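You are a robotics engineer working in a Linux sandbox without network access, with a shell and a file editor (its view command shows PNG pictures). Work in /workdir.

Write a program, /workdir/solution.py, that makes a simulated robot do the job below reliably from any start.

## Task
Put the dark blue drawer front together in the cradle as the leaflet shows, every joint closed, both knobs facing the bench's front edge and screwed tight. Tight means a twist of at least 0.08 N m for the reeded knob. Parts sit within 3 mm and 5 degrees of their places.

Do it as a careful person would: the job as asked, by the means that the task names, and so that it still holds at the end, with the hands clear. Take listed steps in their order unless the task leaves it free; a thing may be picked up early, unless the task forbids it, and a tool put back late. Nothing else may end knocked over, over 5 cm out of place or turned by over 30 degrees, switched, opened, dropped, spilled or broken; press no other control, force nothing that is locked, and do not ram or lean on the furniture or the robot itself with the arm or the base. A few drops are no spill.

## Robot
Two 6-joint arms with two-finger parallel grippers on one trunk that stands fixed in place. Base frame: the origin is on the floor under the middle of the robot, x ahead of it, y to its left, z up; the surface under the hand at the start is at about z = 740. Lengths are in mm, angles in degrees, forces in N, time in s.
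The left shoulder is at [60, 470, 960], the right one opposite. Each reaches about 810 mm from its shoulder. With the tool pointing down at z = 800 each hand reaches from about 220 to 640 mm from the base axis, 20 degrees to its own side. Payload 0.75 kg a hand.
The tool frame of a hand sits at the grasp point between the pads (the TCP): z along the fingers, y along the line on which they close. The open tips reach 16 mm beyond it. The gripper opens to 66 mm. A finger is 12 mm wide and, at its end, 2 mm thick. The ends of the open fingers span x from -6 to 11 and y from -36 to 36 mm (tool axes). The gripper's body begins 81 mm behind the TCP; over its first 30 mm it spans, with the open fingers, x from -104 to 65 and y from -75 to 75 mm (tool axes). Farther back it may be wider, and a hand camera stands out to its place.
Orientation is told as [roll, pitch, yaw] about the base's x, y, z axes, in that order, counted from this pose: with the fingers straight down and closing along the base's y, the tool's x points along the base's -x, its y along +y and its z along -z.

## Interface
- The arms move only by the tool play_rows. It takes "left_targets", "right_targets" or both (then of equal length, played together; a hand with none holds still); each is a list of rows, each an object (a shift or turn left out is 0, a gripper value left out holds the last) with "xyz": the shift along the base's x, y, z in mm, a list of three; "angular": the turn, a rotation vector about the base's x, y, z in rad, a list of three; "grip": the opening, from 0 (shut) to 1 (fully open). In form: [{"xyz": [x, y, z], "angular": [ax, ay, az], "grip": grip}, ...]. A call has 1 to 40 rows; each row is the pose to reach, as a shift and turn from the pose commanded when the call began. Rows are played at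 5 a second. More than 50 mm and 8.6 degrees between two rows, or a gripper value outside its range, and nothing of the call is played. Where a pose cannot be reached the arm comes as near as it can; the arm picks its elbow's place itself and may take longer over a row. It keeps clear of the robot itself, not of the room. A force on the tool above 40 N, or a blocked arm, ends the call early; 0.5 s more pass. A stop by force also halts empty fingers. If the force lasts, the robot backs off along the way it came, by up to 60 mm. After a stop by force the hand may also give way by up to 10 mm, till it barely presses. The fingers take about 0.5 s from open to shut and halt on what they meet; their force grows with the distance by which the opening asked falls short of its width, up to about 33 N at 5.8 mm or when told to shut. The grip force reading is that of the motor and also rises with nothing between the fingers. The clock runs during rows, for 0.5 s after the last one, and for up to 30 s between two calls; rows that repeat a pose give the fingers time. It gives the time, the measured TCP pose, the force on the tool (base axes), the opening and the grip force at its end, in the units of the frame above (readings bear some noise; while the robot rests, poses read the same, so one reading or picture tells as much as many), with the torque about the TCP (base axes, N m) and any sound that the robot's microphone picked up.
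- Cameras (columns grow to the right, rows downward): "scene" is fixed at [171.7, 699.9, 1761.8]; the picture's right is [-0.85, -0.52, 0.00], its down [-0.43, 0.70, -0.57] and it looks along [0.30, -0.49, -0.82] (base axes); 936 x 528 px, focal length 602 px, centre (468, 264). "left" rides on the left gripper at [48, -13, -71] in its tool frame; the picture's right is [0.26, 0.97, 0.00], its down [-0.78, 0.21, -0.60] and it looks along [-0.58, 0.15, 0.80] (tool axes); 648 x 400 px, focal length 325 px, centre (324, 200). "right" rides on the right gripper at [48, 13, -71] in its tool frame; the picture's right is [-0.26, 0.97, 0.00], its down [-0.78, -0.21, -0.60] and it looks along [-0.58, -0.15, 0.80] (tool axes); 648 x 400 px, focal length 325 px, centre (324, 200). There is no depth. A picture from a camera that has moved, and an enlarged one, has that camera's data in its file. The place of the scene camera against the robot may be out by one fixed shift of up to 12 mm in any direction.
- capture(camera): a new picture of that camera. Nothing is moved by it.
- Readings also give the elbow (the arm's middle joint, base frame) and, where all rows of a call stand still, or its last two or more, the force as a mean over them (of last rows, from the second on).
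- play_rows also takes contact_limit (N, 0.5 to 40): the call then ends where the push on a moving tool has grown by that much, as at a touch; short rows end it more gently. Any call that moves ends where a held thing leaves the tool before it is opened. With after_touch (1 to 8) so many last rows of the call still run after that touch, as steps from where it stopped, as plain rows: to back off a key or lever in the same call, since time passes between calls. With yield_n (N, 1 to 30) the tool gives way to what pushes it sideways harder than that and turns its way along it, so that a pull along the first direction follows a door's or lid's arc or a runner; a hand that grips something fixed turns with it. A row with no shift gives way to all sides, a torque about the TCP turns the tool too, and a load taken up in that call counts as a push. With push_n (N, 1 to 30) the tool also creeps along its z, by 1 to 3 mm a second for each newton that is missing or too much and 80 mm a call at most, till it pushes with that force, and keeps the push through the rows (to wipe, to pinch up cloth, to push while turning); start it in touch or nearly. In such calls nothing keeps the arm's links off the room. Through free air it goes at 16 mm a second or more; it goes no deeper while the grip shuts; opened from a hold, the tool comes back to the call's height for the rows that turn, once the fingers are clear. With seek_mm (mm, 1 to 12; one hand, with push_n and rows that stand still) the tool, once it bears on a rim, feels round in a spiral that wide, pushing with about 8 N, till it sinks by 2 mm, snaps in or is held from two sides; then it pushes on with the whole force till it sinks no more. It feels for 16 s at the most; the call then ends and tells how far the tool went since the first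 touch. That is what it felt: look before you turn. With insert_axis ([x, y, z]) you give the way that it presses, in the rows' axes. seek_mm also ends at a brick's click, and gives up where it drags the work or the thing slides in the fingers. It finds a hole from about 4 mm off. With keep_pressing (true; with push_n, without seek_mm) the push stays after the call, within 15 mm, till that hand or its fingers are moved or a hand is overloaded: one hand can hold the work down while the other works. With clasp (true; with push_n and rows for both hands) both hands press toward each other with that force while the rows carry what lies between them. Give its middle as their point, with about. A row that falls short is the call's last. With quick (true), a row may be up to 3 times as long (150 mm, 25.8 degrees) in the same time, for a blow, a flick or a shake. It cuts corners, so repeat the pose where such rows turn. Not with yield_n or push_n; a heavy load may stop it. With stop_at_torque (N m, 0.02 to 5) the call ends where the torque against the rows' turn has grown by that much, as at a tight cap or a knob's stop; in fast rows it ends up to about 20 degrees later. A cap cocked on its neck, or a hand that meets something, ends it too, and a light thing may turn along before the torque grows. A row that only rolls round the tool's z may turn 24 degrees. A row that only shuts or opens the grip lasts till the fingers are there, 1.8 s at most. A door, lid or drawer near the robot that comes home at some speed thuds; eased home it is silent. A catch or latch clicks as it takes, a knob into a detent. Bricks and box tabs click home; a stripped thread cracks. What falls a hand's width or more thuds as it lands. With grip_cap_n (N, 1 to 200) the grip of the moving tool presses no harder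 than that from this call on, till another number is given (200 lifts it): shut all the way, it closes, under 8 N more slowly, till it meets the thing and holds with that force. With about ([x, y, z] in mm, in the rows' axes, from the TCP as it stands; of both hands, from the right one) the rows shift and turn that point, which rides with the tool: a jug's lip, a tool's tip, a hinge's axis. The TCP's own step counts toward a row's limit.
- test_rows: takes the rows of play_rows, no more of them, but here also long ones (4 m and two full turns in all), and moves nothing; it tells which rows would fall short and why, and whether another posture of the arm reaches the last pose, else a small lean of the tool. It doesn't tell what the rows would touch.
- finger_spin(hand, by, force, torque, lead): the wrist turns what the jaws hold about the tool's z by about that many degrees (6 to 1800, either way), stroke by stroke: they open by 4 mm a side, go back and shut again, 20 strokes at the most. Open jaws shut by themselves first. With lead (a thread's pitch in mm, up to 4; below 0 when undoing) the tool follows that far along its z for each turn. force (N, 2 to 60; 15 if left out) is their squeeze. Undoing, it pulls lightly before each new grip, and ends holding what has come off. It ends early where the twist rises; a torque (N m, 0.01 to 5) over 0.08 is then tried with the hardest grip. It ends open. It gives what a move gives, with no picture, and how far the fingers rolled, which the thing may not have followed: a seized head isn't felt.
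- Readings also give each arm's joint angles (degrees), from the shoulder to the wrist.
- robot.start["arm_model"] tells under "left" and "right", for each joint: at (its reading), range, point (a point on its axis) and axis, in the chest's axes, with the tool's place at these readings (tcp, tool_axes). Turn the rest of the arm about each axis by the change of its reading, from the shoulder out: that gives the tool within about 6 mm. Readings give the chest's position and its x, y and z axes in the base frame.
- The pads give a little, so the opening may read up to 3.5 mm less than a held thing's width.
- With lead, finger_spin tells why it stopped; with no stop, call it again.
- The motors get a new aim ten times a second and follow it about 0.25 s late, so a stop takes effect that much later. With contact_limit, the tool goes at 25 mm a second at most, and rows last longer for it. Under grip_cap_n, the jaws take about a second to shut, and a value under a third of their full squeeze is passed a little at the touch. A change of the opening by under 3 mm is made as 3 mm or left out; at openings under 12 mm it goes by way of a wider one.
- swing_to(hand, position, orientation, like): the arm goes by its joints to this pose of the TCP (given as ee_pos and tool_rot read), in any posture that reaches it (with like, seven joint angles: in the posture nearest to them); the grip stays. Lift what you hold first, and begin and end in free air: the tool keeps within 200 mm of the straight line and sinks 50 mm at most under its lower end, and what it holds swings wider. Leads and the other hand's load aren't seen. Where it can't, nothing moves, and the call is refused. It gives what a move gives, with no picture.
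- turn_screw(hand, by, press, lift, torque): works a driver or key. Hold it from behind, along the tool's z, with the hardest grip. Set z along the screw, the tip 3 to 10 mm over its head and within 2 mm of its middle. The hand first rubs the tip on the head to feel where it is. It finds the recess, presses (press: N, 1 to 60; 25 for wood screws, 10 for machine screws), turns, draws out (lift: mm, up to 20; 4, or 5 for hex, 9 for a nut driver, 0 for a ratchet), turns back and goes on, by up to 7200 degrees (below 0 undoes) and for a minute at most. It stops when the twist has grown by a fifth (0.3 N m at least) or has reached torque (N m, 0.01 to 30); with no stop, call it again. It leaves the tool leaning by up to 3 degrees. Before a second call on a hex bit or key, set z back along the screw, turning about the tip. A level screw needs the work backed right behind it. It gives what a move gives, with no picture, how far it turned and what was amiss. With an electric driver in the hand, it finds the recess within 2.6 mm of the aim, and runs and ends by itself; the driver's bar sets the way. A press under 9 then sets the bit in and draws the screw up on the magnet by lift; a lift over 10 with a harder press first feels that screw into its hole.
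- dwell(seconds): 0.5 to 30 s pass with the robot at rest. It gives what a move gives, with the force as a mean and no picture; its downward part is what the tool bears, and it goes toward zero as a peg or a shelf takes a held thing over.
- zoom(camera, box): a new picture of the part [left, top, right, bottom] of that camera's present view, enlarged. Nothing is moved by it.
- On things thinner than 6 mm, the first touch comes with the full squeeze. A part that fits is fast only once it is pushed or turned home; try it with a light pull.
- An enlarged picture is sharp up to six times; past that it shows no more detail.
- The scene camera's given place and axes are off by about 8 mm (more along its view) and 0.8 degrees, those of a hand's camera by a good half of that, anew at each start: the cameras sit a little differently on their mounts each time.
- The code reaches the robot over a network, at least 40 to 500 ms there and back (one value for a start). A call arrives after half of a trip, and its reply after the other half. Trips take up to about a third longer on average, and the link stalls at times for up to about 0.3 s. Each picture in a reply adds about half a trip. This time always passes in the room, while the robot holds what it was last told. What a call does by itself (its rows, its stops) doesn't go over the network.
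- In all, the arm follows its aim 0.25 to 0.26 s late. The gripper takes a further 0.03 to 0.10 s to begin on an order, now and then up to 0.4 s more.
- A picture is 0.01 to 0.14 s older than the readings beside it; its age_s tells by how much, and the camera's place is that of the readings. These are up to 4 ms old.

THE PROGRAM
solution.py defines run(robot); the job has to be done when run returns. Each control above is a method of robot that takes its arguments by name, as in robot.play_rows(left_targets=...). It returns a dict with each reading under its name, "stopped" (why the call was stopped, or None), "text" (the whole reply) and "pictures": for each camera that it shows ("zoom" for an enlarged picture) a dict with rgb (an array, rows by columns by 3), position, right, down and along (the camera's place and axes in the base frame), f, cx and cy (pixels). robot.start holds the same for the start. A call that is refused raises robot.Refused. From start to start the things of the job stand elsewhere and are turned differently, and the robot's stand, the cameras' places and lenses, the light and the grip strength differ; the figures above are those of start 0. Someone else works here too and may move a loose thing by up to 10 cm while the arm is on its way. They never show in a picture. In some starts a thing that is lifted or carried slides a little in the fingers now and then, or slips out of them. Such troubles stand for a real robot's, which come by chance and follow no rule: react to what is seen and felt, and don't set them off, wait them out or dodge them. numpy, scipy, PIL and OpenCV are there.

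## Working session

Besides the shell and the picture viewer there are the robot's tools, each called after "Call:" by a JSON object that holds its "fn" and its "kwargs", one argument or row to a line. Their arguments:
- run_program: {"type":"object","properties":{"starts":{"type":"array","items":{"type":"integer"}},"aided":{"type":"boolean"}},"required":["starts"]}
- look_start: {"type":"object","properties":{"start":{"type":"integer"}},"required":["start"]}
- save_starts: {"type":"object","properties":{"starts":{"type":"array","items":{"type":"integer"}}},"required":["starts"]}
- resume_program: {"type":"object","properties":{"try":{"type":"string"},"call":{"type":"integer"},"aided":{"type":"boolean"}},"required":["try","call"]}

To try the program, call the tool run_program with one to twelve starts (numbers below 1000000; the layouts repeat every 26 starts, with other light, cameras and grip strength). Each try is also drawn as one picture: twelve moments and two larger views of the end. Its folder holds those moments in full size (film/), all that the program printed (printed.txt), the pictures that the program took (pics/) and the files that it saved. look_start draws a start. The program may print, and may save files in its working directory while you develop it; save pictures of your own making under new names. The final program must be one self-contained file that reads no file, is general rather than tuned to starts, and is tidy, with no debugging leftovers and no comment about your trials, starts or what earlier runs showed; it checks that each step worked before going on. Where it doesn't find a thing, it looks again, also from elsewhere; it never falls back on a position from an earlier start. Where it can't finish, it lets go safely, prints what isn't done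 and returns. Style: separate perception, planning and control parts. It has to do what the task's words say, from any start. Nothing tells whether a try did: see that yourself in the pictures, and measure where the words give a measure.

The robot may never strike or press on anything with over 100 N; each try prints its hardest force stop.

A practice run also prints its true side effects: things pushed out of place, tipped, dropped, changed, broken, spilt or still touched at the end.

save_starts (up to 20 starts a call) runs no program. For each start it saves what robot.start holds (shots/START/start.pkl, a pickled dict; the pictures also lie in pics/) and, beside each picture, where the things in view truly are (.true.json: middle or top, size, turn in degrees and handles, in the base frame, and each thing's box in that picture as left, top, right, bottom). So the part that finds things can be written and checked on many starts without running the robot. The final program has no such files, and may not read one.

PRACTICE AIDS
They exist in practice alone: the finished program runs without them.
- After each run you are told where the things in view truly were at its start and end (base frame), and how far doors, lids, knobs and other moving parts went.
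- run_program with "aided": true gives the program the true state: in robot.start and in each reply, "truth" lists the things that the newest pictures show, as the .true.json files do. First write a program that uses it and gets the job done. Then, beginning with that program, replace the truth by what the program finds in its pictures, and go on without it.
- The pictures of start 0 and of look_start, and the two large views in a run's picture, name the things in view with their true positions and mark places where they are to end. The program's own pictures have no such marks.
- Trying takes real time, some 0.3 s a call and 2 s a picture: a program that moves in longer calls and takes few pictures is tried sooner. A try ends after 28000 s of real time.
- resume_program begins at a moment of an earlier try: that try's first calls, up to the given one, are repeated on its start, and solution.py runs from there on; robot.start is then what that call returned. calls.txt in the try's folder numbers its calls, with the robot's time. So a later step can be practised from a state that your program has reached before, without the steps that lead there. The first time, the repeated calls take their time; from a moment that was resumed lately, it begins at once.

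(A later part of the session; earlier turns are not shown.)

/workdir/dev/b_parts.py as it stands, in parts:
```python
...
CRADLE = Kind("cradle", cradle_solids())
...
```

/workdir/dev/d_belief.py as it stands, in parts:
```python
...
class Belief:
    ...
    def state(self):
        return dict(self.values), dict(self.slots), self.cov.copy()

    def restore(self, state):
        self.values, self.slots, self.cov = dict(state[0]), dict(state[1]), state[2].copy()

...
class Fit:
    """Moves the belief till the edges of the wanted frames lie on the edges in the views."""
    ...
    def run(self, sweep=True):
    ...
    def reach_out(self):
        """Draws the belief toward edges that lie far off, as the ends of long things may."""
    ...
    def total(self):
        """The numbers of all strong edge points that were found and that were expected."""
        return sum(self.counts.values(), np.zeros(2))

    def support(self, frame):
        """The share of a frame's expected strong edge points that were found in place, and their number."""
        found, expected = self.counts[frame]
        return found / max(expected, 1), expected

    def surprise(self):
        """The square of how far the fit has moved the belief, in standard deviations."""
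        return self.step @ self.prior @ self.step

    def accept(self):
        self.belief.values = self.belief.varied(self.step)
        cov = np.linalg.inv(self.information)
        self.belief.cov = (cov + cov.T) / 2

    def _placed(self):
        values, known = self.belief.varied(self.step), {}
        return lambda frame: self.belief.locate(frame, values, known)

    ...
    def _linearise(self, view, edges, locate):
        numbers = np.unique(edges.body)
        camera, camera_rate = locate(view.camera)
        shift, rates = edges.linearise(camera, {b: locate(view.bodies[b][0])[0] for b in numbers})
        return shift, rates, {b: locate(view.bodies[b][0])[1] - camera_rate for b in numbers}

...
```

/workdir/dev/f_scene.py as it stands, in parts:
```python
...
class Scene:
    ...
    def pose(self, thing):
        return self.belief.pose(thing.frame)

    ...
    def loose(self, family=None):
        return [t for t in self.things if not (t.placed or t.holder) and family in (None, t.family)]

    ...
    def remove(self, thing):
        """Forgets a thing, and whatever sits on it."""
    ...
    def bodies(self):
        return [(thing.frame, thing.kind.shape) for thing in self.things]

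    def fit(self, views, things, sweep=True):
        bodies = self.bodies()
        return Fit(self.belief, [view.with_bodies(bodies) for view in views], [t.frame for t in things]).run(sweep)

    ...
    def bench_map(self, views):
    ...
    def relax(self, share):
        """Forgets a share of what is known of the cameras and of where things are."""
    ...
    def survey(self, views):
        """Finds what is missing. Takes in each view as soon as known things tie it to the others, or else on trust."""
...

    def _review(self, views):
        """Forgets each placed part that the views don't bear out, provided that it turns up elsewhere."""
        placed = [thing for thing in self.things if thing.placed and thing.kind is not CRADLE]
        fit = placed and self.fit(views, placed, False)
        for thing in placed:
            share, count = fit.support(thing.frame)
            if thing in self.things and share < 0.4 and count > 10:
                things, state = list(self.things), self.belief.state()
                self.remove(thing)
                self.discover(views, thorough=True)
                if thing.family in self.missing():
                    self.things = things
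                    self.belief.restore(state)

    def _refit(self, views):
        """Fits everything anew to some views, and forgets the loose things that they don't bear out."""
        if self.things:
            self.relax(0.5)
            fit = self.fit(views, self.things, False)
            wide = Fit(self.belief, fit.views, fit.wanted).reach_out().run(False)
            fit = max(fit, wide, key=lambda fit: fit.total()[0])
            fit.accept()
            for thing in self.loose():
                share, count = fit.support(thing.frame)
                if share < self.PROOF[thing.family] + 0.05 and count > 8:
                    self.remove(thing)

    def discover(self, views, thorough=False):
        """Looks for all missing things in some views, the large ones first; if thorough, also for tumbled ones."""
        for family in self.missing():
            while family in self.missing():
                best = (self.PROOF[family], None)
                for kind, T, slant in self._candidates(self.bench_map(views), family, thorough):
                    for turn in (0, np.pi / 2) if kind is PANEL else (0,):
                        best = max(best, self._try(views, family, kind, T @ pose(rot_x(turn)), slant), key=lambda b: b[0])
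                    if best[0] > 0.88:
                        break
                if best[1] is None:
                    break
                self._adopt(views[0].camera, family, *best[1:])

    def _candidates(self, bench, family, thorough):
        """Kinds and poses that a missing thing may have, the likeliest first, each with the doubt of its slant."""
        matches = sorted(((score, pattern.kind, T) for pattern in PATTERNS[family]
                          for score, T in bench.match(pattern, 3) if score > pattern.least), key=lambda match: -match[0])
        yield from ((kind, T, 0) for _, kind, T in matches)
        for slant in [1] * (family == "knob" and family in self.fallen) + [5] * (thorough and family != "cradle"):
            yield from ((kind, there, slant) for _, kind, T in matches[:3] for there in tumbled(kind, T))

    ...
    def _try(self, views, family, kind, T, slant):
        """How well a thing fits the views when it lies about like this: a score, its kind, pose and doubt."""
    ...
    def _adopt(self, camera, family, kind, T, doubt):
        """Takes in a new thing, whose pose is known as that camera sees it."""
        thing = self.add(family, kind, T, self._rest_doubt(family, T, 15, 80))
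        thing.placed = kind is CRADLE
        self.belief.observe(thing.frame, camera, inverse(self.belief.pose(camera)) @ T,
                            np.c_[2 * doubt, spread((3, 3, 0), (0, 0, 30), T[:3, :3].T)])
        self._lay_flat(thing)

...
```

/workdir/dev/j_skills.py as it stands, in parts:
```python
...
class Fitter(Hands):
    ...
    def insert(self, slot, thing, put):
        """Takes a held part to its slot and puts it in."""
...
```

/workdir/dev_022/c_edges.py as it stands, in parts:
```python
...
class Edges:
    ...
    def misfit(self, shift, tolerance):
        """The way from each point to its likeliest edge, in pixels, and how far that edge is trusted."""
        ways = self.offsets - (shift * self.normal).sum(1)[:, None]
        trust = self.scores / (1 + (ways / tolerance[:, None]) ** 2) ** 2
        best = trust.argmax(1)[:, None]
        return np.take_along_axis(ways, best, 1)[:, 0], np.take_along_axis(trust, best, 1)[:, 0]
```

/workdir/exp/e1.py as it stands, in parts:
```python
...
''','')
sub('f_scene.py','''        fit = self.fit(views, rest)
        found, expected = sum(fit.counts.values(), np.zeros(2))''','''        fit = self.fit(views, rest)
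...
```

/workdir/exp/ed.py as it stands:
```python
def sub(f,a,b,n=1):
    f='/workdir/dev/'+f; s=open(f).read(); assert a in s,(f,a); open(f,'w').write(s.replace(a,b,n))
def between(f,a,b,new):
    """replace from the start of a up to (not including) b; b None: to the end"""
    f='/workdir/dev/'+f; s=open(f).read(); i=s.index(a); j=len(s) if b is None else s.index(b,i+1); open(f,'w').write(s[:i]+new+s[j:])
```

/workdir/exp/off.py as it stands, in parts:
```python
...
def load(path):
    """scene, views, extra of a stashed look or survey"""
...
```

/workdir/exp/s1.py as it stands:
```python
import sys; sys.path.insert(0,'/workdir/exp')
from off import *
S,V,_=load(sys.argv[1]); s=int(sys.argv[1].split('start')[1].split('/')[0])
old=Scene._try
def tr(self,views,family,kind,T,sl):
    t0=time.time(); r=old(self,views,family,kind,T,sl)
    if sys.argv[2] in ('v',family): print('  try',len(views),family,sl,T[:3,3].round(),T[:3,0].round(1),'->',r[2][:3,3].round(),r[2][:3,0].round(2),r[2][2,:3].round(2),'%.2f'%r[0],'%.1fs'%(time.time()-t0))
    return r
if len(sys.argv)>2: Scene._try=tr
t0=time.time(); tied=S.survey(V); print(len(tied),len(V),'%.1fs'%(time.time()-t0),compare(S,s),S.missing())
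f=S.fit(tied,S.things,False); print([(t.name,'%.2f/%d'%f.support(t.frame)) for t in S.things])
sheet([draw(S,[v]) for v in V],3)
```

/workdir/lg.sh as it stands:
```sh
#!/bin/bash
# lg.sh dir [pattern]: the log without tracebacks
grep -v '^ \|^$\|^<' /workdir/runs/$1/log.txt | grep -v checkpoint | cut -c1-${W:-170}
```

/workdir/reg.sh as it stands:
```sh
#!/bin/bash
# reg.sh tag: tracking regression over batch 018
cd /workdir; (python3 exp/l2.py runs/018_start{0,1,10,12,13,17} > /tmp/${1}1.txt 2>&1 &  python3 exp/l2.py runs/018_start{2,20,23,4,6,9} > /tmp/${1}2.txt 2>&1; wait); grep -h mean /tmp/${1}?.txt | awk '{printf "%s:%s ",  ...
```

```bash
cd /workdir && cat > exp/r1.py <<'EOF'
import sys; sys.path.insert(0,'/workdir/exp')
from off import *
def allfound(fit):
    locate=fit._placed(); o={}
    for view,e in zip(fit.seen,fit.edges):
        shift,_,_=fit._linearise(view,e,locate)
        noise=np.hypot(0.4,e.blur*e.picture.f/e.depth)
        w,t=e.misfit(shift,np.hypot(0.7,2*noise))
        for b in np.unique(e.body):
            own=e.body==b; k=view.bodies[b][0].name
            o[k]=o.get(k,0)+np.array([(t[own&m]>0.2).sum() for m in (e.sure,e.firm&~e.sure,~e.firm)]+[(own&m).sum() for m in (e.sure,e.firm&~e.sure,~e.firm)])
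    return o
for p in sys.argv[2:]:
    S,V,_=load(p); s=int(p.split('start')[1].split('/')[0])
    tied=S.survey(V); print(p,len(tied))
    for t in list(S.loose(sys.argv[1])):
        T0=S.pose(t); things,state=list(S.things),S.belief.state()
        S.remove(t); S._refit(tied)
        n=0
        for kind,T,sl in S._candidates(S.bench_map(tied),t.family,False):
            if np.linalg.norm(T[:2,3]-T0[:2,3])>45: continue
            r=S._try(tied,t.family,kind,T,sl)
            th2,st2=list(S.things),S.belief.state()
            S._adopt(tied[0].camera,t.family,*r[1:]); new=S.things[-1]
            S.relax(0.5); f=S.fit(tied,S.things,False); o=allfound(f); f.accept()
            print('  ',t.name,'stand' if abs(r[2][2,0])<0.5 else 'flat ',r[2][:3,3].round(),'%.2f'%r[0],'own',o[new.name],'all',sum(o.values()),'sur %.0f'%f.surprise(), S.pose(new)[:3,3].round())
            S.things=th2; S.belief.restore(st2)
        S.things=things; S.belief.restore(state)
EOF
python3 exp/r1.py rail runs/022_start23/survey0{011,032,120,225,285}.pkl
```

```text
runs/022_start23/survey0011.pkl 8
   rail 7 flat  [335.  -1. 750.] 0.99 own [278   0  51 278   0  54] all [1106   45  207 1205   47  357] sur 10 [336.  -1. 750.]
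   rail 7 flat  [334.  27. 750.] 0.81 own [233   0  36 282   0  58] all [1059   45  192 1210   47  361] sur 11 [335.  21. 750.]
   rail 7 flat  [337. -36. 750.] 0.84 own [222   0  35 265   0  49] all [1048   45  192 1191   47  351] sur 12 [337. -30. 750.]
   rail 7 stand [324.  -1. 764.] 0.43 own [ 80   0  14 213   0  71] all [ 917   43  172 1146   45  374] sur 16 [324.  -2. 765.]
   rail 7 stand [324. -19. 764.] 0.47 own [122   0   5 256   0  45] all [ 955   43  163 1185   46  352] sur 20 [326. -18. 764.]
   rail 7 stand [344.  -1. 763.] 0.47 own [121   0  33 204   0 137] all [ 943   45  186 1126   48  440] sur 18 [345.  -1. 763.]
   rail 9 stand [411. -14. 763.] 0.99 own [196  10 100 196  10 102] all [1210   40  293 1261   40  342] sur 17 [411. -14. 763.]
   rail 9 stand [411.  -0. 763.] 0.92 own [179  10  97 193  10 104] all [1190   40  291 1255   40  344] sur 17 [411.  -8. 763.]
   rail 9 flat  [424. -14. 750.] 0.84 own [140  10   7 166  12 110] all [1135   40  206 1217   42  351] sur 7 [424. -14. 750.]
runs/022_start23/survey0032.pkl 8
   rail 7 flat  [337.  -2. 751.] 0.99 own [263   0  48 263   0  49] all [1154   46  195 1232   46  354] sur 12 [337.  -2. 750.]
   rail 7 flat  [338. -33. 750.] 0.81 own [219   0  36 261   0  54] all [1111   46  184 1228   46  360] sur 13 [338. -26. 750.]
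   rail 7 flat  [336.  36. 751.] 0.78 own [213   0  34 270   4  55] all [1099   46  182 1232   50  361] sur 11 [336.  33. 750.]
   rail 7 stand [327.  -3. 763.] 0.35 own [ 88   0   0 223   0  96] all [ 981   46  148 1193   46  401] sur 23 [327.  -1. 763.]
   rail 7 stand [345.  -3. 764.] 0.56 own [126   0  34 205   0 149] all [1005   45  182 1160   45  455] sur 18 [346.  -2. 763.]
   rail 7 stand [327. -19. 763.] 0.34 own [ 76   0  14 216   0  79] all [ 964   46  163 1183   46  385] sur 19 [327. -20. 764.]
   rail 9 stand [412. -15. 763.] 0.99 own [199  11 103 199  11 104] all [1240   43  284 1277   43  338] sur 14 [412. -15. 763.]
   rail 9 stand [412.  17. 763.] 0.89 own [176  15 101 196  17 112] all [1200   47  282 1262   49  344] sur 14 [412.  17. 763.]
   rail 9 flat  [425. -14. 750.] 0.84 own [153   9  10 178   9 119] all [1174   41  196 1241   41  357] sur 7 [426. -14. 750.]
runs/022_start23/survey0120.pkl 8
   rail 265 flat  [430. -14. 752.] 0.91 own [137   1   7 145   6 126] all [ 984   53  176 1062   58  311] sur 24 [432. -13. 752.]
   rail 265 stand [417. -15. 765.] 0.92 own [137  22  10 147  33 113] all [ 986   74  170 1060   85  288] sur 19 [418. -14. 764.]
   rail 265 flat  [431. -48. 752.] 0.77 own [114   0  12 146   6 126] all [ 945   52  169 1058   58  301] sur 13 [431. -48. 753.]
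   rail 265 stand [418. -23. 764.] 0.83 own [131  22  11 146  33 115] all [ 978   74  172 1057   85  289] sur 19 [418. -22. 766.]
   rail 265 flat  [430.  20. 751.] 0.76 own [126   0   8 151   0 132] all [ 966   52  174 1065   52  314] sur 19 [432.  18. 751.]
   rail 265 stand [418. -15. 764.] 0.92 own [136  22  11 147  33 113] all [ 984   74  171 1061   85  288] sur 19 [418. -14. 764.]
runs/022_start23/survey0225.pkl 8
   rail 281 flat  [435. -16. 752.] 0.88 own [127   1  15 136   5 123] all [776  31 134 825  35 271] sur 12 [435. -15. 753.]
   rail 281 stand [422. -17. 765.] 0.92 own [128  20  12 138  30 108] all [776  46 135 825  58 259] sur 16 [422. -16. 764.]
   rail 281 flat  [435. -49. 752.] 0.76 own [113   0  10 141   4 119] all [744  30 132 826  34 271] sur 13 [435. -48. 753.]
   rail 281 stand [428. -17. 764.] 0.47 own [ 67  18  18 128  30  97] all [713  46 136 812  60 244] sur 32 [425. -16. 765.]
   rail 281 stand [422. -27. 765.] 0.84 own [128  19  14 142  29 109] all [774  47 138 828  59 264] sur 13 [422. -24. 766.]
   rail 281 flat  [435.  19. 751.] 0.79 own [121   0   9 145   2 124] all [760  30 141 836  32 285] sur 12 [436.  17. 751.]
runs/022_start23/survey0285.pkl 8
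   rail 291 flat  [436. -16. 752.] 0.91 own [130   1   8 138   5 119] all [672  18 127 729  23 264] sur 18 [438. -16. 752.]
   rail 291 stand [423. -17. 764.] 0.91 own [131  21  11 141  32 110] all [668  38 121 722  50 247] sur 18 [423. -17. 764.]
   rail 291 flat  [436.  24. 752.] 0.81 own [116   0  10 150   2 123] all [663  17 129 751  20 270] sur 15 [438.  19. 751.]
   rail 291 flat  [436. -49. 752.] 0.78 own [111   0  12 139   2 119] all [655  17 126 743  20 257] sur 13 [436. -49. 753.]
   rail 291 stand [423. -18. 764.] 0.84 own [128  22  12 140  31 109] all [676  39 123 734  49 246] sur 15 [423. -17. 766.]
   rail 291 stand [423. -37. 764.] 0.80 own [128  17  10 148  28 109] all [680  34 123 745  46 248] sur 14 [423. -32. 766.]
```

```bash
cd /workdir && W=170 ./lg.sh 022_start23 | head -60; ls runs/022_start23 | grep -v look | grep -v state | head -30
```

```text
[11 10] survey tied 8 of 8 ra7[335  -1 750] ra9[423   1 749] pa12[534 -37 750] mu16[531 312 749] mu23[426 277 749] mu30[319 302 751] cr34[472 -11 740] kn77[389 509 740] p
[13 28]     look rail 9 d1.9/1.4 84/112 74/74   ERR [ 12.8  13.8 -11. ]
[15 33]     look upright 30 d1.0/0.3 83/107 49/59 53/65  GONE ['knob 77'] ERR [-1.9 -0.3  1.3]
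[17 37]     look rail 7 d0.7/0.1 96/140 98/102   ERR [-0.4 -2.2 -0.2]
[32 59] survey tied 8 of 8 ra7[337  -2 751] ra9[425   8 750] pa12[536 -38 751] st16[533 311 749] mu23[428 276 750] st30[321 301 751] cr34[474 -12 740] pa123[ 355 -296  75
[33 65] PICK panel 12 right w5 at[-23.  -2.  -5.] z[0.8 0.2 0.6] x[ 0.6 -0.3 -0.7] cost 7.0 q [ 46.  49.  65. -21.  40.  44.] None
[35 70]     look panel 12 d2.0/0.4 0/7 61/64   ERR [ 2.1 -1.2 -1.7]
[37 72]     look panel 12 d1.1/0.7 18/18 72/72   ERR [ 2.2 -1.8 -0.8]
[41 76]     look panel 12 d0.6/5.0 0/0 62/63   ERR [ 1.8 -1.7 -1. ]
[41 76]   held w5 at[-23.  -2.  -3.] z[0.8 0.3 0.5] x[ 0.6 -0.4 -0.7] width 3.3
[41 76] LAY panel 12 [ 458.7 -539.6  744. ] cost 1.3
[43 84]     look panel 12 d0.2/0.4 0/0 62/63   ERR [ 2.6 -4.1 -0.8]
[45 86]     look panel 12 d0.2/0.2 0/0 62/63   ERR [ 2.  -3.8 -1.2]
[50 91]     look panel 12 d0.1/0.3 0/0 68/68   ERR [ 2.5 -3.8 -1.3]
[51 92] PICK rail 7 left w45 at[-8. -7.  0.] z[0.9 0.3 0. ] x[-0.3  0.9  0. ] cost 3.0 q [ 56.  36.  90.  15.  37. 136.] bottom rail
[53 98]     look rail 7 d0.5/0.1 22/22 91/91   ERR [ 0.8 -3.3  0.7]
[55 99]     look rail 7 d0.1/0.0 15/15 91/91   ERR [ 0.8 -3.3  0.7]
[59 103]     look rail 7 d0.1/0.2 13/13 75/75   ERR [ 1.  -3.9  0.1]
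[59 103]   held w45 at[-9. -5. -0.] z[0.9 0.3 0. ] x[-0.3  0.9  0. ] width 44.7
[59 103] PASS rail 7 w20 at[ 0. 32. 12.] z[ 0.  -0.3 -1. ] x[ 0.  -1.   0.3] cost 1.2 [361.3  68.  874.7]
[61 109]     look rail 7 d0.2/0.4 4/4 15/15   ERR [ 1.3 -2.9  1.2]
[64 114]     look rail 7 d0.1/0.3 71/91 89/89   ERR [-0.3 -1.4 -0.3]
[67 116]     look rail 7 d0.2/0.4 60/77 86/87   ERR [-0.7 -1.  -0.9]
[73 122]     look rail 7 d0.1/0.6 72/80 65/65   ERR [-1.5 -1.1 -0.6]
[73 122]   held w20 at[ 0. 34. 12.] z[-0.  -0.3 -1. ] x[ 0.  -1.   0.3] width 19.4
[73 122] INSERT bottom rail right cost 0.4 q [ 42.  49.  54.  12.  66. 128.]
[75 126]     look rail 7 d0.1/0.3 21/51 44/45   ERR [-1.1  0.1 -1.3]
[79 136]     look rail 7 d0.9/0.4 77/167 116/121   ERR [ 0.4 -1.2 -1.4]
[79 136]     lift 31.8..34.3 aside 2.7 [-0.4 -2.8 33.1] rot [ 0.4  0.  -0. ] lean -0.0 F [-0.  0.  2.]
[83 139]     settle [-0.4 -2.9  7.4] [0.6 1.3 1.3] [-0.1 -1.1 -1. ] [-1.9 -1.5 -3.9] [-0.5 -0.6 -1.1] F [-2. -1. -1.]
[85 139]     look rail 7 d0.8/0.2 69/155 104/107   ERR [-0.4 -0.1 -1.5]
[85 139]     lift 23.9..26.0 aside 0.5 [-0.1  0.2 25. ] rot [0.3 0.3 0. ] lean -0.0 F [-2. -1. -1.]
[85 139]   STEP bottom rail 22 [0. 0. 0.]
[86 141]     lift 19.1..20.7 aside 2.4 [-0.2  2.2 19.9] rot [ 0.2 -0.3  0.1] lean -0.0 F [4. 4. 2.]
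[87 142]     lift 13.4..16.9 aside 2.9 [-1.5 -0.4 15.2] rot [-0.6 -0.1  0.4] lean -0.0 F [1. 1. 2.]
[89 142]     look rail 7 d0.3/0.4 73/157 52/75 52/75   ERR [ 0.1  0.1 -0.2]
[89 142]     lift 12.8..17.8 aside 2.2 [-1.8 -0.5 15.3] rot [-0.8  0.   0. ] lean -0.0 F [1. 1. 2.]
[89 142]   PUSH bottom rail 5
[89 142]     lift 12.8..17.8 aside 2.2 [-1.8 -0.5 15.3] rot [-0.8  0.   0. ] lean -0.0 F [1. 1. 2.]
[90 144]     lift -0.5..0.8 aside 3.4 [-1.7  1.6  0.2] rot [-0.2  0.1  0.4] lean -0.0 F [-11.  -4.   5.]
[92 144]     look rail 7 d0.7/0.4 78/175 65/67   ERR [-1.1  0.4 -2.4]
[92 144]     lift -1.1..-0.8 aside 2.9 [-1.9  1.8 -1. ] rot [0.  0.1 0.1] lean -0.0 F [-11.  -4.   5.]
[98 149]     settle [-2.   1.8 -0.8] [-2.   1.7  0.1] [-1.   1.6  1. ] [-0.9  1.6  0.2] [-1.   1.6  0.2] [-1.   1.5  0.5] F [11. 13. -1.]
[100 149]     look rail 7 d3.0/0.5 83/151 57/62 57/62  GONE ['rail 9'] ERR [ 0.2 -2.5 -0.4]
[105 153]     look rail 7 d1.8/1.6 148/240 59/59   ERR [-0.2 -1.8 -1. ]
[105 153]     lift -2.9..-0.1 aside 1.7 [-0.8  0.4 -1.5] rot [0.4 1.5 0. ] lean -0.0 F 
[120 176] survey tied 8 of 8 ra7[473 -11 774] pa12[ 461 -540  742] st16[534 311 749] mu23[428 276 750] st30[321 302 750] cr34[473 -11 740] pa123[ 355 -295  757] kn257[391
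[121 180] PICK upright 16 left w45 at[-7.  0. -8.] z[0.9 0.  0.5] x[-0.5  0.   0.9] cost 0.3 q [ 6. 37. 90. 33. 54. 77.] left stile
[123 187]     look upright 16 d0.8/0.7 36/36 76/76   ERR [-0.6  0.6  0.2]
[125 189]     look upright 16 d0.2/0.2 23/23 90/90   ERR [-0.9  0.6  0.2]
[130 194]     look upright 16 d0.4/0.8 37/37 87/87   ERR [-0.8  0.4 -0.4]
[130 194]   held w45 at[-7. -0. -7.] z[0.9 0.  0.5] x[-0.5 -0.   0.9] width 44.2
[130 194] INSERT left stile left cost 0.0 q [ 55.  24. 110. -92.  46. 126.]
[132 201]     look upright 16 d0.2/0.3 0/0 64/66   ERR [0.6 0.2 0.3]
[136 206]     look upright 16 d0.2/0.3 138/155 91/94   ERR [-0.8 -0.9  0.3]
[136 206]     lift 29.1..29.5 aside 3.3 [-4.5 -0.2 29.3] rot [-0.3 -1.1 -0.7] lean 1.9 F [-0.  1.  2.]
[139 208]     look upright 16 d0.1/0.1 107/149 91/94   ERR [-1.2 -1.3  0.5]
[139 208]     lift 24.6..24.7 aside 1.0 [ 0.6 -0.5 24.6] rot [ 0.  -0.2 -0.3] lean 1.8 F [-6.  8.  2.]
[143 210]     look upright 16 d0.1/0.1 92/151 92/95   ERR [-1.1 -2.2  0.6]
[143 210]     lift 23.6..23.7 aside 0.9 [-0.2 -0.4 23.7] rot [-0.2  0.1  0.3] lean 1.8 F [ 4. -7. -6.]
calls.txt
film
film.png
log.txt
pics
printed.txt
solution.py
survey0011.pkl
survey0032.pkl
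survey0120.pkl
survey0225.pkl
survey0285.pkl
survey0388.pkl
survey0403.pkl
survey0418.pkl
```

```bash
cd /workdir && python3 - <<'EOF'
import sys; sys.path.insert(0,'/workdir/exp')
from ed import *
between('f_scene.py','    def _review(self, views):','    def _refit(self, views):','''    def _review(self, views):
        """Seeks anew each part that the views bear out poorly; it stays as it was unless it turns up with a better fit."""
        fit = self.fit(views, self.things, False)
        for thing in [thing for thing in self.things if thing.kind is not CRADLE and not thing.holder]:
            share, count = fit.support(thing.frame)
            if thing in self.things and count > 10 and share < (0.4 if thing.placed else self.PROOF[thing.family] + 0.25):
                things, state = list(self.things), self.belief.state()
                self.remove(thing)
                self._refit(views)
                self.discover(views, thorough=thing.placed or thing.family in self.fallen)
                again = self._refit(views)
                shares = [again.support(t.frame)[0] for t in self.loose(thing.family) if t not in things]
                if max(shares, default=0) < share + 0.05:
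                    self.things = things
                    self.belief.restore(state)

''')
between('f_scene.py','    def _refit(self, views):','    def discover(self','''    def _refit(self, views):
        """Fits everything anew to some views, and forgets the loose things that they don't bear out."""
        self.relax(0.5 * bool(self.things))
        fit = self.fit(views, self.things, False)
        wide = Fit(self.belief, fit.views, fit.wanted).reach_out().run(False)
        fit = max(fit, wide, key=lambda fit: fit.total()[0])
        fit.accept()
        for thing in self.loose():
            share, count = fit.support(thing.frame)
            if share < self.PROOF[thing.family] + 0.05 and count > 8:
                self.remove(thing)
        return fit

''')
sub('f_scene.py','if best[0] > 0.88:','if best[0] > 0.93:')
EOF
for f in runs/022_start23/survey0{011,032,120,225,285}.pkl; do timeout 500 python3 exp/s1.py $f | cut -c1-330; done; ls runs/ | awk -F_ '{print $1}' | uniq -c | tail -12; cat exp/reg.sh 2>/dev/null | head -5; ls runs/02[0-2]*/survey*.pkl | wc -l
```

```text
8 8 8.8s ra/ra[-4 -3  0] ra/ra[-4 -3  1] pa/pa[ 0  0 -4] up/st[-4 -1 -1] up/mu[-4 -2 -1] up/st[-6 -2  1] cradle [469.3 -12.2] 0.3 kn/kn[-6  1  0] kn/kn[-1 -4  0] pa/pa[-3 -4  0] []
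[('rail 7', '1.00/277'), ('rail 11', '1.00/198'), ('panel 14', '1.00/44'), ('upright 21', '0.86/104'), ('upright 28', '0.98/96'), ('upright 35', '0.89/150'), ('cradle 39', '0.93/196'), ('knob 43', '1.00/28'), ('knob 46', '0.84/31'), ('panel 49', '0.99/130')]
8 8 3.7s ra/ra[ 0 -3  1] pa/pa[ 3 -1 -3] up/st[ 1 -1 -1] up/mu[ 0 -2  0] up/st[-1 -2  1] cradle [473.9 -11.9] 0.4 pa/pa[ 2 -4  0] kn/kn[ 6 -4 -2] kn/kn[-3  1  1] ra/ra[ 1 -2  1] []
[('rail 7', '1.00/260'), ('panel 12', '0.98/46'), ('upright 16', '0.93/108'), ('upright 23', '0.97/102'), ('upright 30', '0.98/146'), ('cradle 34', '0.94/206'), ('panel 123', '1.00/131'), ('knob 208', '0.84/38'), ('knob 218', '0.82/34'), ('rail 220', '1.00/199')]
8 8 3.2s ra/ra[61  2 12] pa/kn[ -50 -136   -7] up/st[ 0  0 -1] up/mu[ 0 -1  0] up/st[-2 -1  1] cradle [473.  -11.1] 0.1 pa/pa[ 1 -2 -1] kn/kn[ 4 -3 -2] kn/kn[-2  2  0] ra/ra[ 7 -2  2] []
[('rail 7', '0.95/56'), ('panel 12', '1.00/147'), ('upright 16', '0.92/107'), ('upright 23', '0.96/106'), ('upright 30', '0.99/141'), ('cradle 34', '0.80/145'), ('panel 123', '0.99/136'), ('knob 208', '0.87/38'), ('knob 257', '0.85/39'), ('rail 270', '0.93/147')]
8 8 3.3s ra/pa[-56  26  15] pa/kn[ -46 -138   -8] up/mu[  48 -131   98] up/mu[ 4 -1 -1] up/pa[ -57 -132   88] cradle [478.  -11.7] 0.0 pa/pa[ 5 -3 -2] kn/kn[3 1 0] kn/kn[ 7 -4 -1] ra/ra[10 -3  3] []
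[('rail 7', '1.00/45'), ('panel 12', '1.00/145'), ('upright 16', '0.90/51'), ('upright 23', '0.94/101'), ('upright 30', '1.00/20'), ('cradle 34', '0.84/127'), ('panel 123', '0.99/132'), ('knob 257', '0.85/33'), ('knob 268', '0.86/35'), ('rail 281', '0.94/140')]
8 8 4.4s ra/pa[-55  25  15] pa/kn[ -46 -138   -8] up/mu[  50 -131   98] up/ra[66  0 85] up/pa[ -56 -133   88] cradle [479.3 -12.4] -0.1 pa/pa[ 5 -4 -2] kn/kn[ 6  1 -1] ra/ra[24 -2 -8] kn/kn[ 7 -5  0] []
[('rail 7', '1.00/39'), ('panel 12', '1.00/146'), ('upright 16', '0.92/51'), ('upright 23', '0.89/27'), ('upright 30', '1.00/20'), ('cradle 34', '0.80/129'), ('panel 123', '1.00/132'), ('knob 283', '0.87/39'), ('rail 296', '0.94/137'), ('knob 300', '0.82/40')]
      4 011
      4 012
      1 013
      1 014
      1 015
      1 016
      1 017
     12 018
      3 019
     12 020
      1 021
     12 022
136
```

```bash
cd /workdir && sed -n 28,128p dev/b_parts.py; cat dev/y_debug.py
```

```text
# Models: the parts. Their axes are those of the finished front: x to its back, y to the left, z up.
# ======================================================================================

BENCH_Z, BENCH_FRONT = 740.0, 270.0
PLATE, RAIL_HEIGHT, UPRIGHT_HEIGHT, TENON, GROOVE = 12.0, 45.0, 100.0, 20.0, 10.0
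STILE_Y, PANEL_Y, STUD, THREAD, PITCH, KNOB_WIDTH = 157.5, 78.75, 12.0, 5.0, 0.8, 30.0
HALF_TURN_X, HALF_TURN_Y, HALF_TURN_Z = (pose(np.diag(2 * axis - 1)) for axis in np.eye(3))
FACE_UP, FACE_DOWN, TOPPLED = rot_y(np.pi / 2), rot_y(-np.pi / 2), rot_y(13 * DEG)


class Kind:
    """A kind of thing: its shape, its mass in kg, the turns that leave it the same and the attitudes it can rest in."""

    def __init__(self, name, solids, mass=0.0, symmetries=(), rests=(FACE_UP,)):
        self.name, self.shape, self.mass, self.rests = name, Shape(solids), mass, rests
        self.symmetries = [np.eye(4), *symmetries]
        self.blocks = [(s.centre, np.ptp(s.points, axis=0) / 2) for s in solids]
        self.probes = np.vstack([surface_points(*block) for block in self.blocks])


def surface_points(centre, half, spacing=24):
    """Points all over a box."""
    ticks = [np.linspace(-h, h, int(2 * h / spacing) + 2) for h in half]
    grid = np.array(list(itertools.product(*ticks)))
    return centre + grid[(np.abs(grid) >= half - 1e-9).any(1)]


def upright(name, low, high, symmetries):
    """A stile or muntin whose tenons reach from y = low to high. A stile's groove is on its +y side."""
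    tenons = [box((7.8, high - low, TENON + 4), (0, (low + high) / 2, s * 58), WOOD, 1.2) for s in (-1, 1)]
    body = box((20, 45, UPRIGHT_HEIGHT), material=PAINT, bevel=1.2)
    return Kind(name, [body] + tenons, 0.055, symmetries, (FACE_UP, FACE_DOWN))


def cradle_solids():
    solids = [box((80, 410, PLATE), (0, 0, PLATE / 2), PLY, 1.8)]
    for s in (-1, 1):
        solids.append(box((60.5, 19.6, 26), (0, s * 190.4, 21), WOOD, 1.8))
        solids += [box((20, 70, 26), (t * 20.5, s * 125, 21), WOOD, 1.8) for t in (-1, 1)]
    return solids


RAIL = Kind("rail", [box((20, 360, RAIL_HEIGHT), material=PAINT, bevel=1.2)], 0.17, [HALF_TURN_Z],
            (FACE_UP, FACE_DOWN, np.eye(3), rot_x(np.pi)))
STILE = upright("stile", -15.5, 12.5, [HALF_TURN_Y])
MUNTIN = upright("muntin", -12.5, 12.5, [HALF_TURN_X, HALF_TURN_Y, HALF_TURN_Z])
PANEL = Kind("panel", [box((8, 130, 118), material=PAINT, bevel=1.1), turned([(2.5, 4), (2.5, 4 + STUD)], STEEL, 12)],
             0.075, [HALF_TURN_X])
KNOB = Kind("knob", [turned([(6.5, 14.5), (13.5, 16), (15.3, 19), (15.3, 24.8), (12.2, 28.9)], BRASS, rims=(3, 4)),
                     turned([(11, 0), (11, 3), (6.5, 5)], BRASS), turned([(6.5, 5), (6.5, 14.5)], BRASS)],
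            0.04, [pose(rot_x(turn * DEG)) for turn in range(30, 360, 30)], (FACE_UP, FACE_UP, TOPPLED, FACE_DOWN))
CRADLE = Kind("cradle", cradle_solids())
SHEET, SHEET_LEAN = np.array([420.0, 297.0]), rot_y(28 * DEG)
LEAFLET = Kind("leaflet", [box((190, *(SHEET + (30, 30))), (79, 0, SHEET[1] / 2))])
BENCH_TOP = Shape([box((700, 1900, 30), (BENCH_FRONT + 365, 0, BENCH_Z - 15), BENCH),
                   box((15, 1900, 30), (BENCH_FRONT + 7.5, 0, BENCH_Z - 15), GREEN)], 0)


# ======================================================================================
# Models: the robot's body
# ======================================================================================


def finger_shape(side):
    """A finger in tool axes, shut. Only its blade is exact."""
    def section(back, thickness):
        return [(x, side * y, 16 - back) for x in (-1.5 - 0.35 * back, 8.5 + 0.211 * back)
                for y in (0.095 * back, thickness)]

    blade = section(0, 1.26) + section(44.1, 19.43) + section(64, 25.36)
    bulge = [(16.8 + 10.65 * np.cos(a), side * y, -50.1 + 10.65 * np.sin(a))
             for a in np.arange(-90, 60, 20) * DEG for y in (6.3 - np.sin(a), 25.1)]
    bulge += [(x, side * y, -35.7) for x in (0, 19) for y in (4.9, 22.1)] + [(0, side * 25.1, -60.8)]
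    return Shape([Solid(blade, ROBOT), Solid(bulge, ROBOT), box((40, 35, 28), (0, side * 24.5, -67), ROBOT)], 1)


def finger_probes(side):
    """Points on the outline of a finger."""
    return np.array([(x, side * y, 16 - back) for back in (0, 8, 18, 30, 44, 58, 70)
                     for x in (-1.5 - 0.37 * back, 3.5, 8.5 + (0.22 if back < 50 else 0.3) * back)
                     for y in (0.095 * back, min(2 + 0.41 * back, 30))])


def hand_spheres(hand):
    """Rows of centre (tool axes) and radius that cover a hand behind its fingers."""
    y = 13 * SIDE[hand]
    return np.array([(0, k * 27, -88, 24) for k in range(-2, 3)]
                    + [(0, 0, z, 42) for z in (-125, -155, -185)]
                    + [(-84, 0, -110, 29), (-52, 0, -120, 24), (54, y, -79, 15), (34, y, -88, 11)], float)


FINGERS = {side: finger_shape(side) for side in (-1, 1)}
FINGER_PROBES = {side: finger_probes(side) for side in (-1, 1)}
HAND_SPHERES = {hand: hand_spheres(hand) for hand in SIDE}
HAND_BODY = Shape([box((46, 156, 30), (0, 0, -93), ROBOT), box((76, 96, 140), (0, 0, -165), ROBOT),
                   box((84, 52, 62), (-72, 0, -113), ROBOT), box((46, 50, 18), (44, 0, -89), ROBOT)], 0)
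FOREARM_BODY = Shape([box((90, 104, 400), (0, 0, 130), ROBOT)], 0)
UPPER_ARM_BODY = Shape([box((110, 100, 400), (-30, 0, 140), ROBOT)], 0)
PLATFORM = (np.array([-80, 0, 415.0]), np.array([255, 700, 415.0]))
ROBOT_BASE = Shape([box(2 * PLATFORM[1], PLATFORM[0], ROBOT)]
                   + [box((170, 170, 180), shoulder(hand) - 50 * EZ, ROBOT) for hand in SIDE], 0)


# ---- development only ----
import glob, io, pickle, re, sys, time
np.set_printoptions(precision=1, suppress=True, linewidth=220)
G = globals()
def _registry():
    R = {}
    for k, v in G.items():
        if isinstance(v, type) and v.__module__ == G["__name__"]: R["c:" + k] = v
        elif isinstance(v, Kind): R["k:" + k] = v; R["s:" + k] = v.shape
        elif isinstance(v, Shape): R["h:" + k] = v
    for k, v in FINGERS.items(): R[f"f:{k}"] = v
    R["robot"] = G.get("ROBOT_NOW", R)
    return R
def dumps(obj):
    ids = {id(v): k for k, v in _registry().items()}
    f = io.BytesIO(); p = pickle.Pickler(f); p.persistent_id = lambda o: ids.get(id(o)); p.dump(obj); return f.getvalue()
def loads(b):
    R = _registry(); u = pickle.Unpickler(io.BytesIO(b)); u.persistent_load = R.__getitem__; return u.load()
class Counting:
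    def __init__(self, robot):
        self._r, self.start, self.Refused, self.n, self.last = robot, robot.start, robot.Refused, 0, robot.start; self.time = robot.start['time']
    def __getattr__(self, name):
        def call(**kw):
            self.n += 1; self.last = r = getattr(self._r, name)(**kw); self.time = r.get('time', self.time)
            if "truth" in r:
                tt = r["truth"]; TRUTH["raw"] = tt
                if name in ("capture", "zoom"): TRUTH["now"] = (TRUTH.get("now", []) if TRUTH.get("n") == self.n - 1 else []) + [x for x in tt if "centre" in x]; TRUTH["n"] = self.n
            if r.get("stopped") or name in ("finger_spin",) or re.search("sound|hear|crack|click|thud", r["text"]): say("  !", name, r.get("stopped"), "|", " ".join(l for l in r["text"].split("\n") if not re.match(r"(left|right|time|chest)", l))[:420])
            return r
        return call
def say(*a):
    r = G.get("ROBOT_NOW")
    if not r: return print(*a)
    with open("log.txt", "a") as f: print("[%d %.0f]" % (r.n, r.time), *a, file=f)
def overlay(rgb, E, gam=0.7):
    im = np.ascontiguousarray((255 * (rgb / 255.) ** gam).astype(np.uint8))
    for e in E:
        t = e.misfit(np.zeros_like(e.pixels), np.full(len(e.pixels), 1.5))[1] if hasattr(e, "offsets") else np.ones(len(e.pixels))
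        for u, n, tt, f in zip(e.pixels, e.normal, t, e.firm):
            c = ((0, 255, 0) if f else (0, 220, 255)) if tt > 0.2 else (255, 0, 0)
            tn = np.array([n[1], -n[0]]) * 2
            cv2.line(im, tuple((16 * (u - tn)).astype(int).tolist()), tuple((16 * (u + tn)).astype(int).tolist()), c, 1, cv2.LINE_AA, 4)
    return im
def wrap(cls, name):
    def deco(f):
        old = getattr(cls, name); setattr(cls, name, lambda *a, **k: f(old, *a, **k))
    return deco
@wrap(Scene, "view")
def _(old, self, camera, raw, *a, **k):
    v = old(self, camera, raw, *a, **k); v.picture.rgb = raw["rgb"]; v.picture.info = {k: x for k, x in raw.items() if k != "rgb"}
    v.picture.call = G["ROBOT_NOW"].n if "ROBOT_NOW" in G else 0
    return v
def draw(scene, views):
    ims = []
    for v in views:
        f = Fit(scene.belief, [v.with_bodies(scene.bodies())], [t.frame for t in scene.things]); f._sample()
        for e in f.edges: e.search(4, 9)
        im = overlay(v.picture.rgb, f.edges); ims.append(cv2.resize(im, None, fx=400 / im.shape[0], fy=400 / im.shape[0], interpolation=cv2.INTER_AREA))
    return np.hstack(ims)
def stash(tag, scene, views, extra=None):
    keep = [(v.picture.rgb, v.picture.channels) for v in views]
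    for v in views: v.picture.rgb = v.picture.channels = None
    open(f"{tag}.pkl", "wb").write(dumps((scene, views, extra)))
    for v, k in zip(views, keep): v.picture.rgb, v.picture.channels = k
def describe(scene):
    return " ".join("%s%s" % (t.kind.name[:2] + t.name.split()[1], scene.pose(t)[:3, 3].round().astype(int)) for t in scene.things)
SUP = []
@wrap(Scene, "fit")
def _(old, self, views, things, *a):
    f = old(self, views, things, *a); c = sum(f.counts.values(), np.zeros(2)); SUP.append("%d/%d" % tuple(c)); return f
TRUTH = {}
def errs(scene, watched):
    tr = TRUTH.get("now")
    if not tr: return ""
    def err(t):
        c = apply(scene.pose(t), (t.kind.probes.min(0) + t.kind.probes.max(0)) / 2)
        m = min(tr, key=lambda x: np.linalg.norm(np.array(x["centre"]) - c)); return c - m["centre"]
    ref = [t for t in scene.things if t.placed and t.kind is RAIL][:1]
    return "ERR " + " ".join(str(err(t) - (err(ref[0]) if ref and t is not ref[0] else 0)) for t in watched)
@wrap(Scene, "track")
def _(old, self, views, watched):
    if "ROBOT_NOW" not in G: return old(self, views, watched)
    n = G["ROBOT_NOW"].n; stash(f"look{n:04d}", self, views, watched); before = {t: self.pose(t) for t in self.things}; held = {t: self.belief.values[t.name] for t in watched}
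    SUP.clear(); r = old(self, views, watched)
    cv2.imwrite(f"look{n:04d}.jpg", draw(self, views)[..., ::-1])
    gone = [t.name for t in before if t not in self.things]
    say("    look", " ".join("%s d%.1f/%.1f" % (t.name, gap(held[t], self.belief.values[t.name])[0], gap(held[t], self.belief.values[t.name])[1] / DEG) for t in watched), " ".join(SUP), "LOST" * bool(r), "GONE %s" % gone if gone else "", errs(self, watched))
    return r
@wrap(Scene, "survey")
def _(old, self, views):
    if "ROBOT_NOW" not in G: return old(self, views)
    n = G["ROBOT_NOW"].n; stash(f"survey{n:04d}", self, views); t0 = time.process_time()
    r = old(self, views); say("survey tied", len(r), "of", len(views), describe(self), self.missing(), "%.0fs" % (time.process_time() - t0))
    return r
def checkpoint(job):
    r = G["ROBOT_NOW"]
    if "time" not in r.last: r.dwell(seconds=0.5)
    say("checkpoint"); open("state%04d_t%.2f.pkl" % (r.n, r.last["time"]), "wb").write(dumps(job))
def restore(robot):
    """The job as it was saved at the moment that this run resumes."""
    G["ROBOT_NOW"] = r = Counting(robot)
    if robot.start["time"] > 0:
        start = os.getcwd().split("start")[-1].split("_")[0]
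        f = sorted(glob.glob("/workdir/runs/*start%s*/state*_t%.2f.pkl" % (start, robot.start["time"])))[-1]
        r.n = int(f.split("state")[-1][:4]); print("resumed", f)
        return r, loads(open(f, "rb").read())
    return r, None
def gd(g): return 'w%d at%s z%s x%s'%(g.width,g.tool[:3,3].round(),g.tool[:3,2].round(1),g.tool[:3,0].round(1))
@wrap(Fitter,"pick")
def _(old,self,thing,o):
    say("PICK",thing.name,o.arm.hand,gd(o.grasp),"cost %.1f"%o.cost,"q",(o.arm.q/DEG).round(),getattr(o,'slot',None) and o.slot.title); old(self,thing,o); say("  held",gd(self.grasp_of(thing)),"width",self.scene.opening[o.arm.hand])
@wrap(Fitter,"pass_on")
def _(old,self,thing,o):
    say("PASS",thing.name,gd(o.grasp),"cost %.1f"%o.cost,o.pose[:3,3]); old(self,thing,o); say("  held",gd(self.grasp_of(thing)),"width",self.scene.opening[thing.holder])
@wrap(Fitter,"lay_down")
def _(old,self,thing,o):
    say("LAY",thing.name,o.pose[:3,3],"cost %.1f"%o.cost); old(self,thing,o)
@wrap(Fitter,"insert")
def _(old,self,slot,thing,o):
    say("INSERT",slot.title,thing.holder,"cost %.1f"%o.cost,"q",(o.arm.q/DEG).round()); return old(self,slot,thing,o)
@wrap(Fitter,"offsets")
def _(old,self,slot,thing,*a):
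    r=old(self,slot,thing,*a); K=slot.socket(self.scene.pose); T=inverse(K)@self.scene.pose(thing); B=inverse(self.scene.pose(self.scene.cradle))@K
    say("    lift %.1f..%.1f aside %.1f"%(r[0].min(),r[0].max(),r[1].max()),(T[:3,3]-slot.offset[:3,3]),"rot",rotation_vector(T[:3,:3]@slot.offset[:3,:3].T)/DEG,"lean %.1f"%(np.arcsin(B[0,2])/DEG),"F",np.array(self.arms.reply[thing.holder+"_ft_force"]).round() if thing.holder else ""); return r
@wrap(Fitter,"step_in")
def _(old,self,slot,thing,entry,nudge):
    say("  STEP",slot.title,entry,nudge); return old(self,slot,thing,entry,nudge)
@wrap(Fitter,"push_home")
def _(old,self,slot,thing,force):
    say("  PUSH",slot.title,force); return old(self,slot,thing,force)
@wrap(Fitter,"twist")
def _(old,self,hand,moves,sq):
    r=old(self,hand,moves,sq); say("  twist",[(o,round(a/DEG)) for o,a in moves],sq,"%.2f"%r,self.scene.opening[hand],self.arms.reply[hand+"_ee_pos"]); return r
@wrap(Fitter,"pull_tight")
def _(old,self,*a):
    r=old(self,*a); say("TIGHT",r); return r
@wrap(Fitter,"reseat")
def _(old,self,slot):
    say("RESEAT",slot.title); return old(self,slot)
@wrap(Fitter,"tighten")
def _(old,self,slot,rail):
    say("TIGHTEN",slot.title); return old(self,slot,rail)
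@wrap(Fitter,"steady")
def _(old,self,o,rail,cams):
    say("STEADY",o.arm.hand,gd(o.grasp),"cost %.1f"%o.cost); old(self,o,rail,cams); S=self.scene; h=o.arm.hand
    say("  steady miss",(S.tool(h)-rail.nominal(S.pose(S.cradle))@o.grasp.tool)[:3,3],"F",self.arms.reply[h+"_ft_force"])
@wrap(Job,"inspect")
def _(old,self):
    r=old(self); c=self.scene.pose(self.scene.cradle)
    say("INSPECT",[s.title for s in r[0]],[s.title for s in r[1]],"%.1f"%r[2]," ".join(str((inverse(c)@self.scene.pose(s.thing))[:3,3]-s.nominal(np.eye(4))[:3,3]) for s in self.slots if s.thing))
    say("  TRUE",sorted({(x["name"].split()[-1][:2],*map(int,x["centre"])) for x in TRUTH.get("now",[]) if x["name"]!="leaflet"})); return r
@wrap(Job,"advance")
def _(old,self):
    if self.scene.things: checkpoint(self)
    return old(self)
@wrap(Job,"recover")
def _(old,self,trouble):
    import traceback
    say("SETBACK",repr(trouble)[:110],[f.name for f in traceback.extract_tb(trouble.__traceback__) if f.name not in ("<lambda>","_")][2:]); return old(self,trouble)
@wrap(Fitter,"centre_on")
def _(old,self,hand,slot):
    r=old(self,hand,slot); S=self.scene; say("  knob lift %.1f at"%r,apply(inverse(slot.nominal(S.pose(S.cradle))),S.pose(slot.thing)[:3,3]),"true",sorted({(x["name"].split()[-1][:2],*map(int,x["centre"])) for x in TRUTH.get("now",[]) if x["name"].split()[-1] in ("panel","knob","rail")}),"F other",self.arms.reply[other(hand)+"_ft_force"]); return r
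@wrap(Hands,"settle")
def _(old,self,hand,tool,points,tol,*a,**k):
    ms=[]; g=self.glide
    def gl(h,t): ms.append((self.scene.tool(hand)-tool)[:3,3]); g(h,t)
    self.glide=gl
    try: old(self,hand,tool,points,tol,*a,**k)
    finally: del self.glide
    if len(ms)>2: say("    settle",*ms,(self.scene.tool(hand)-tool)[:3,3],"F",np.array(self.arms.reply[hand+"_ft_force"]).round())
def upgrade(job):
    """Brings a job that was saved by older code up to date."""
    if not hasattr(job,"top"):
        new=assembly()
        for a,b in zip(sum(job.steps,[]),sum(new,[])): b.thing,b.fast=a.thing,getattr(a,"fast",bool(a.thing))
        job.steps=new; job.slots=[s for st in new[1:] for s in st]; job.top=new[-2][0]; job.faults=[]; job.moved=set(); job.steadying=None
        for t in job.scene.things:
            if t.grasp: t.grasp.planned=True
    for k,v in dict(failures=0,reseatings=0,straightenings=0,stale=False).items(): job.__dict__.setdefault(k,v)
    job.scene.__dict__.setdefault("fallen",set())
    if not hasattr(job,"room"):
        job.room=Room(job.middle); job.leaflet=None
        if job.back is not None: job.room.back=job.back
    return job
```

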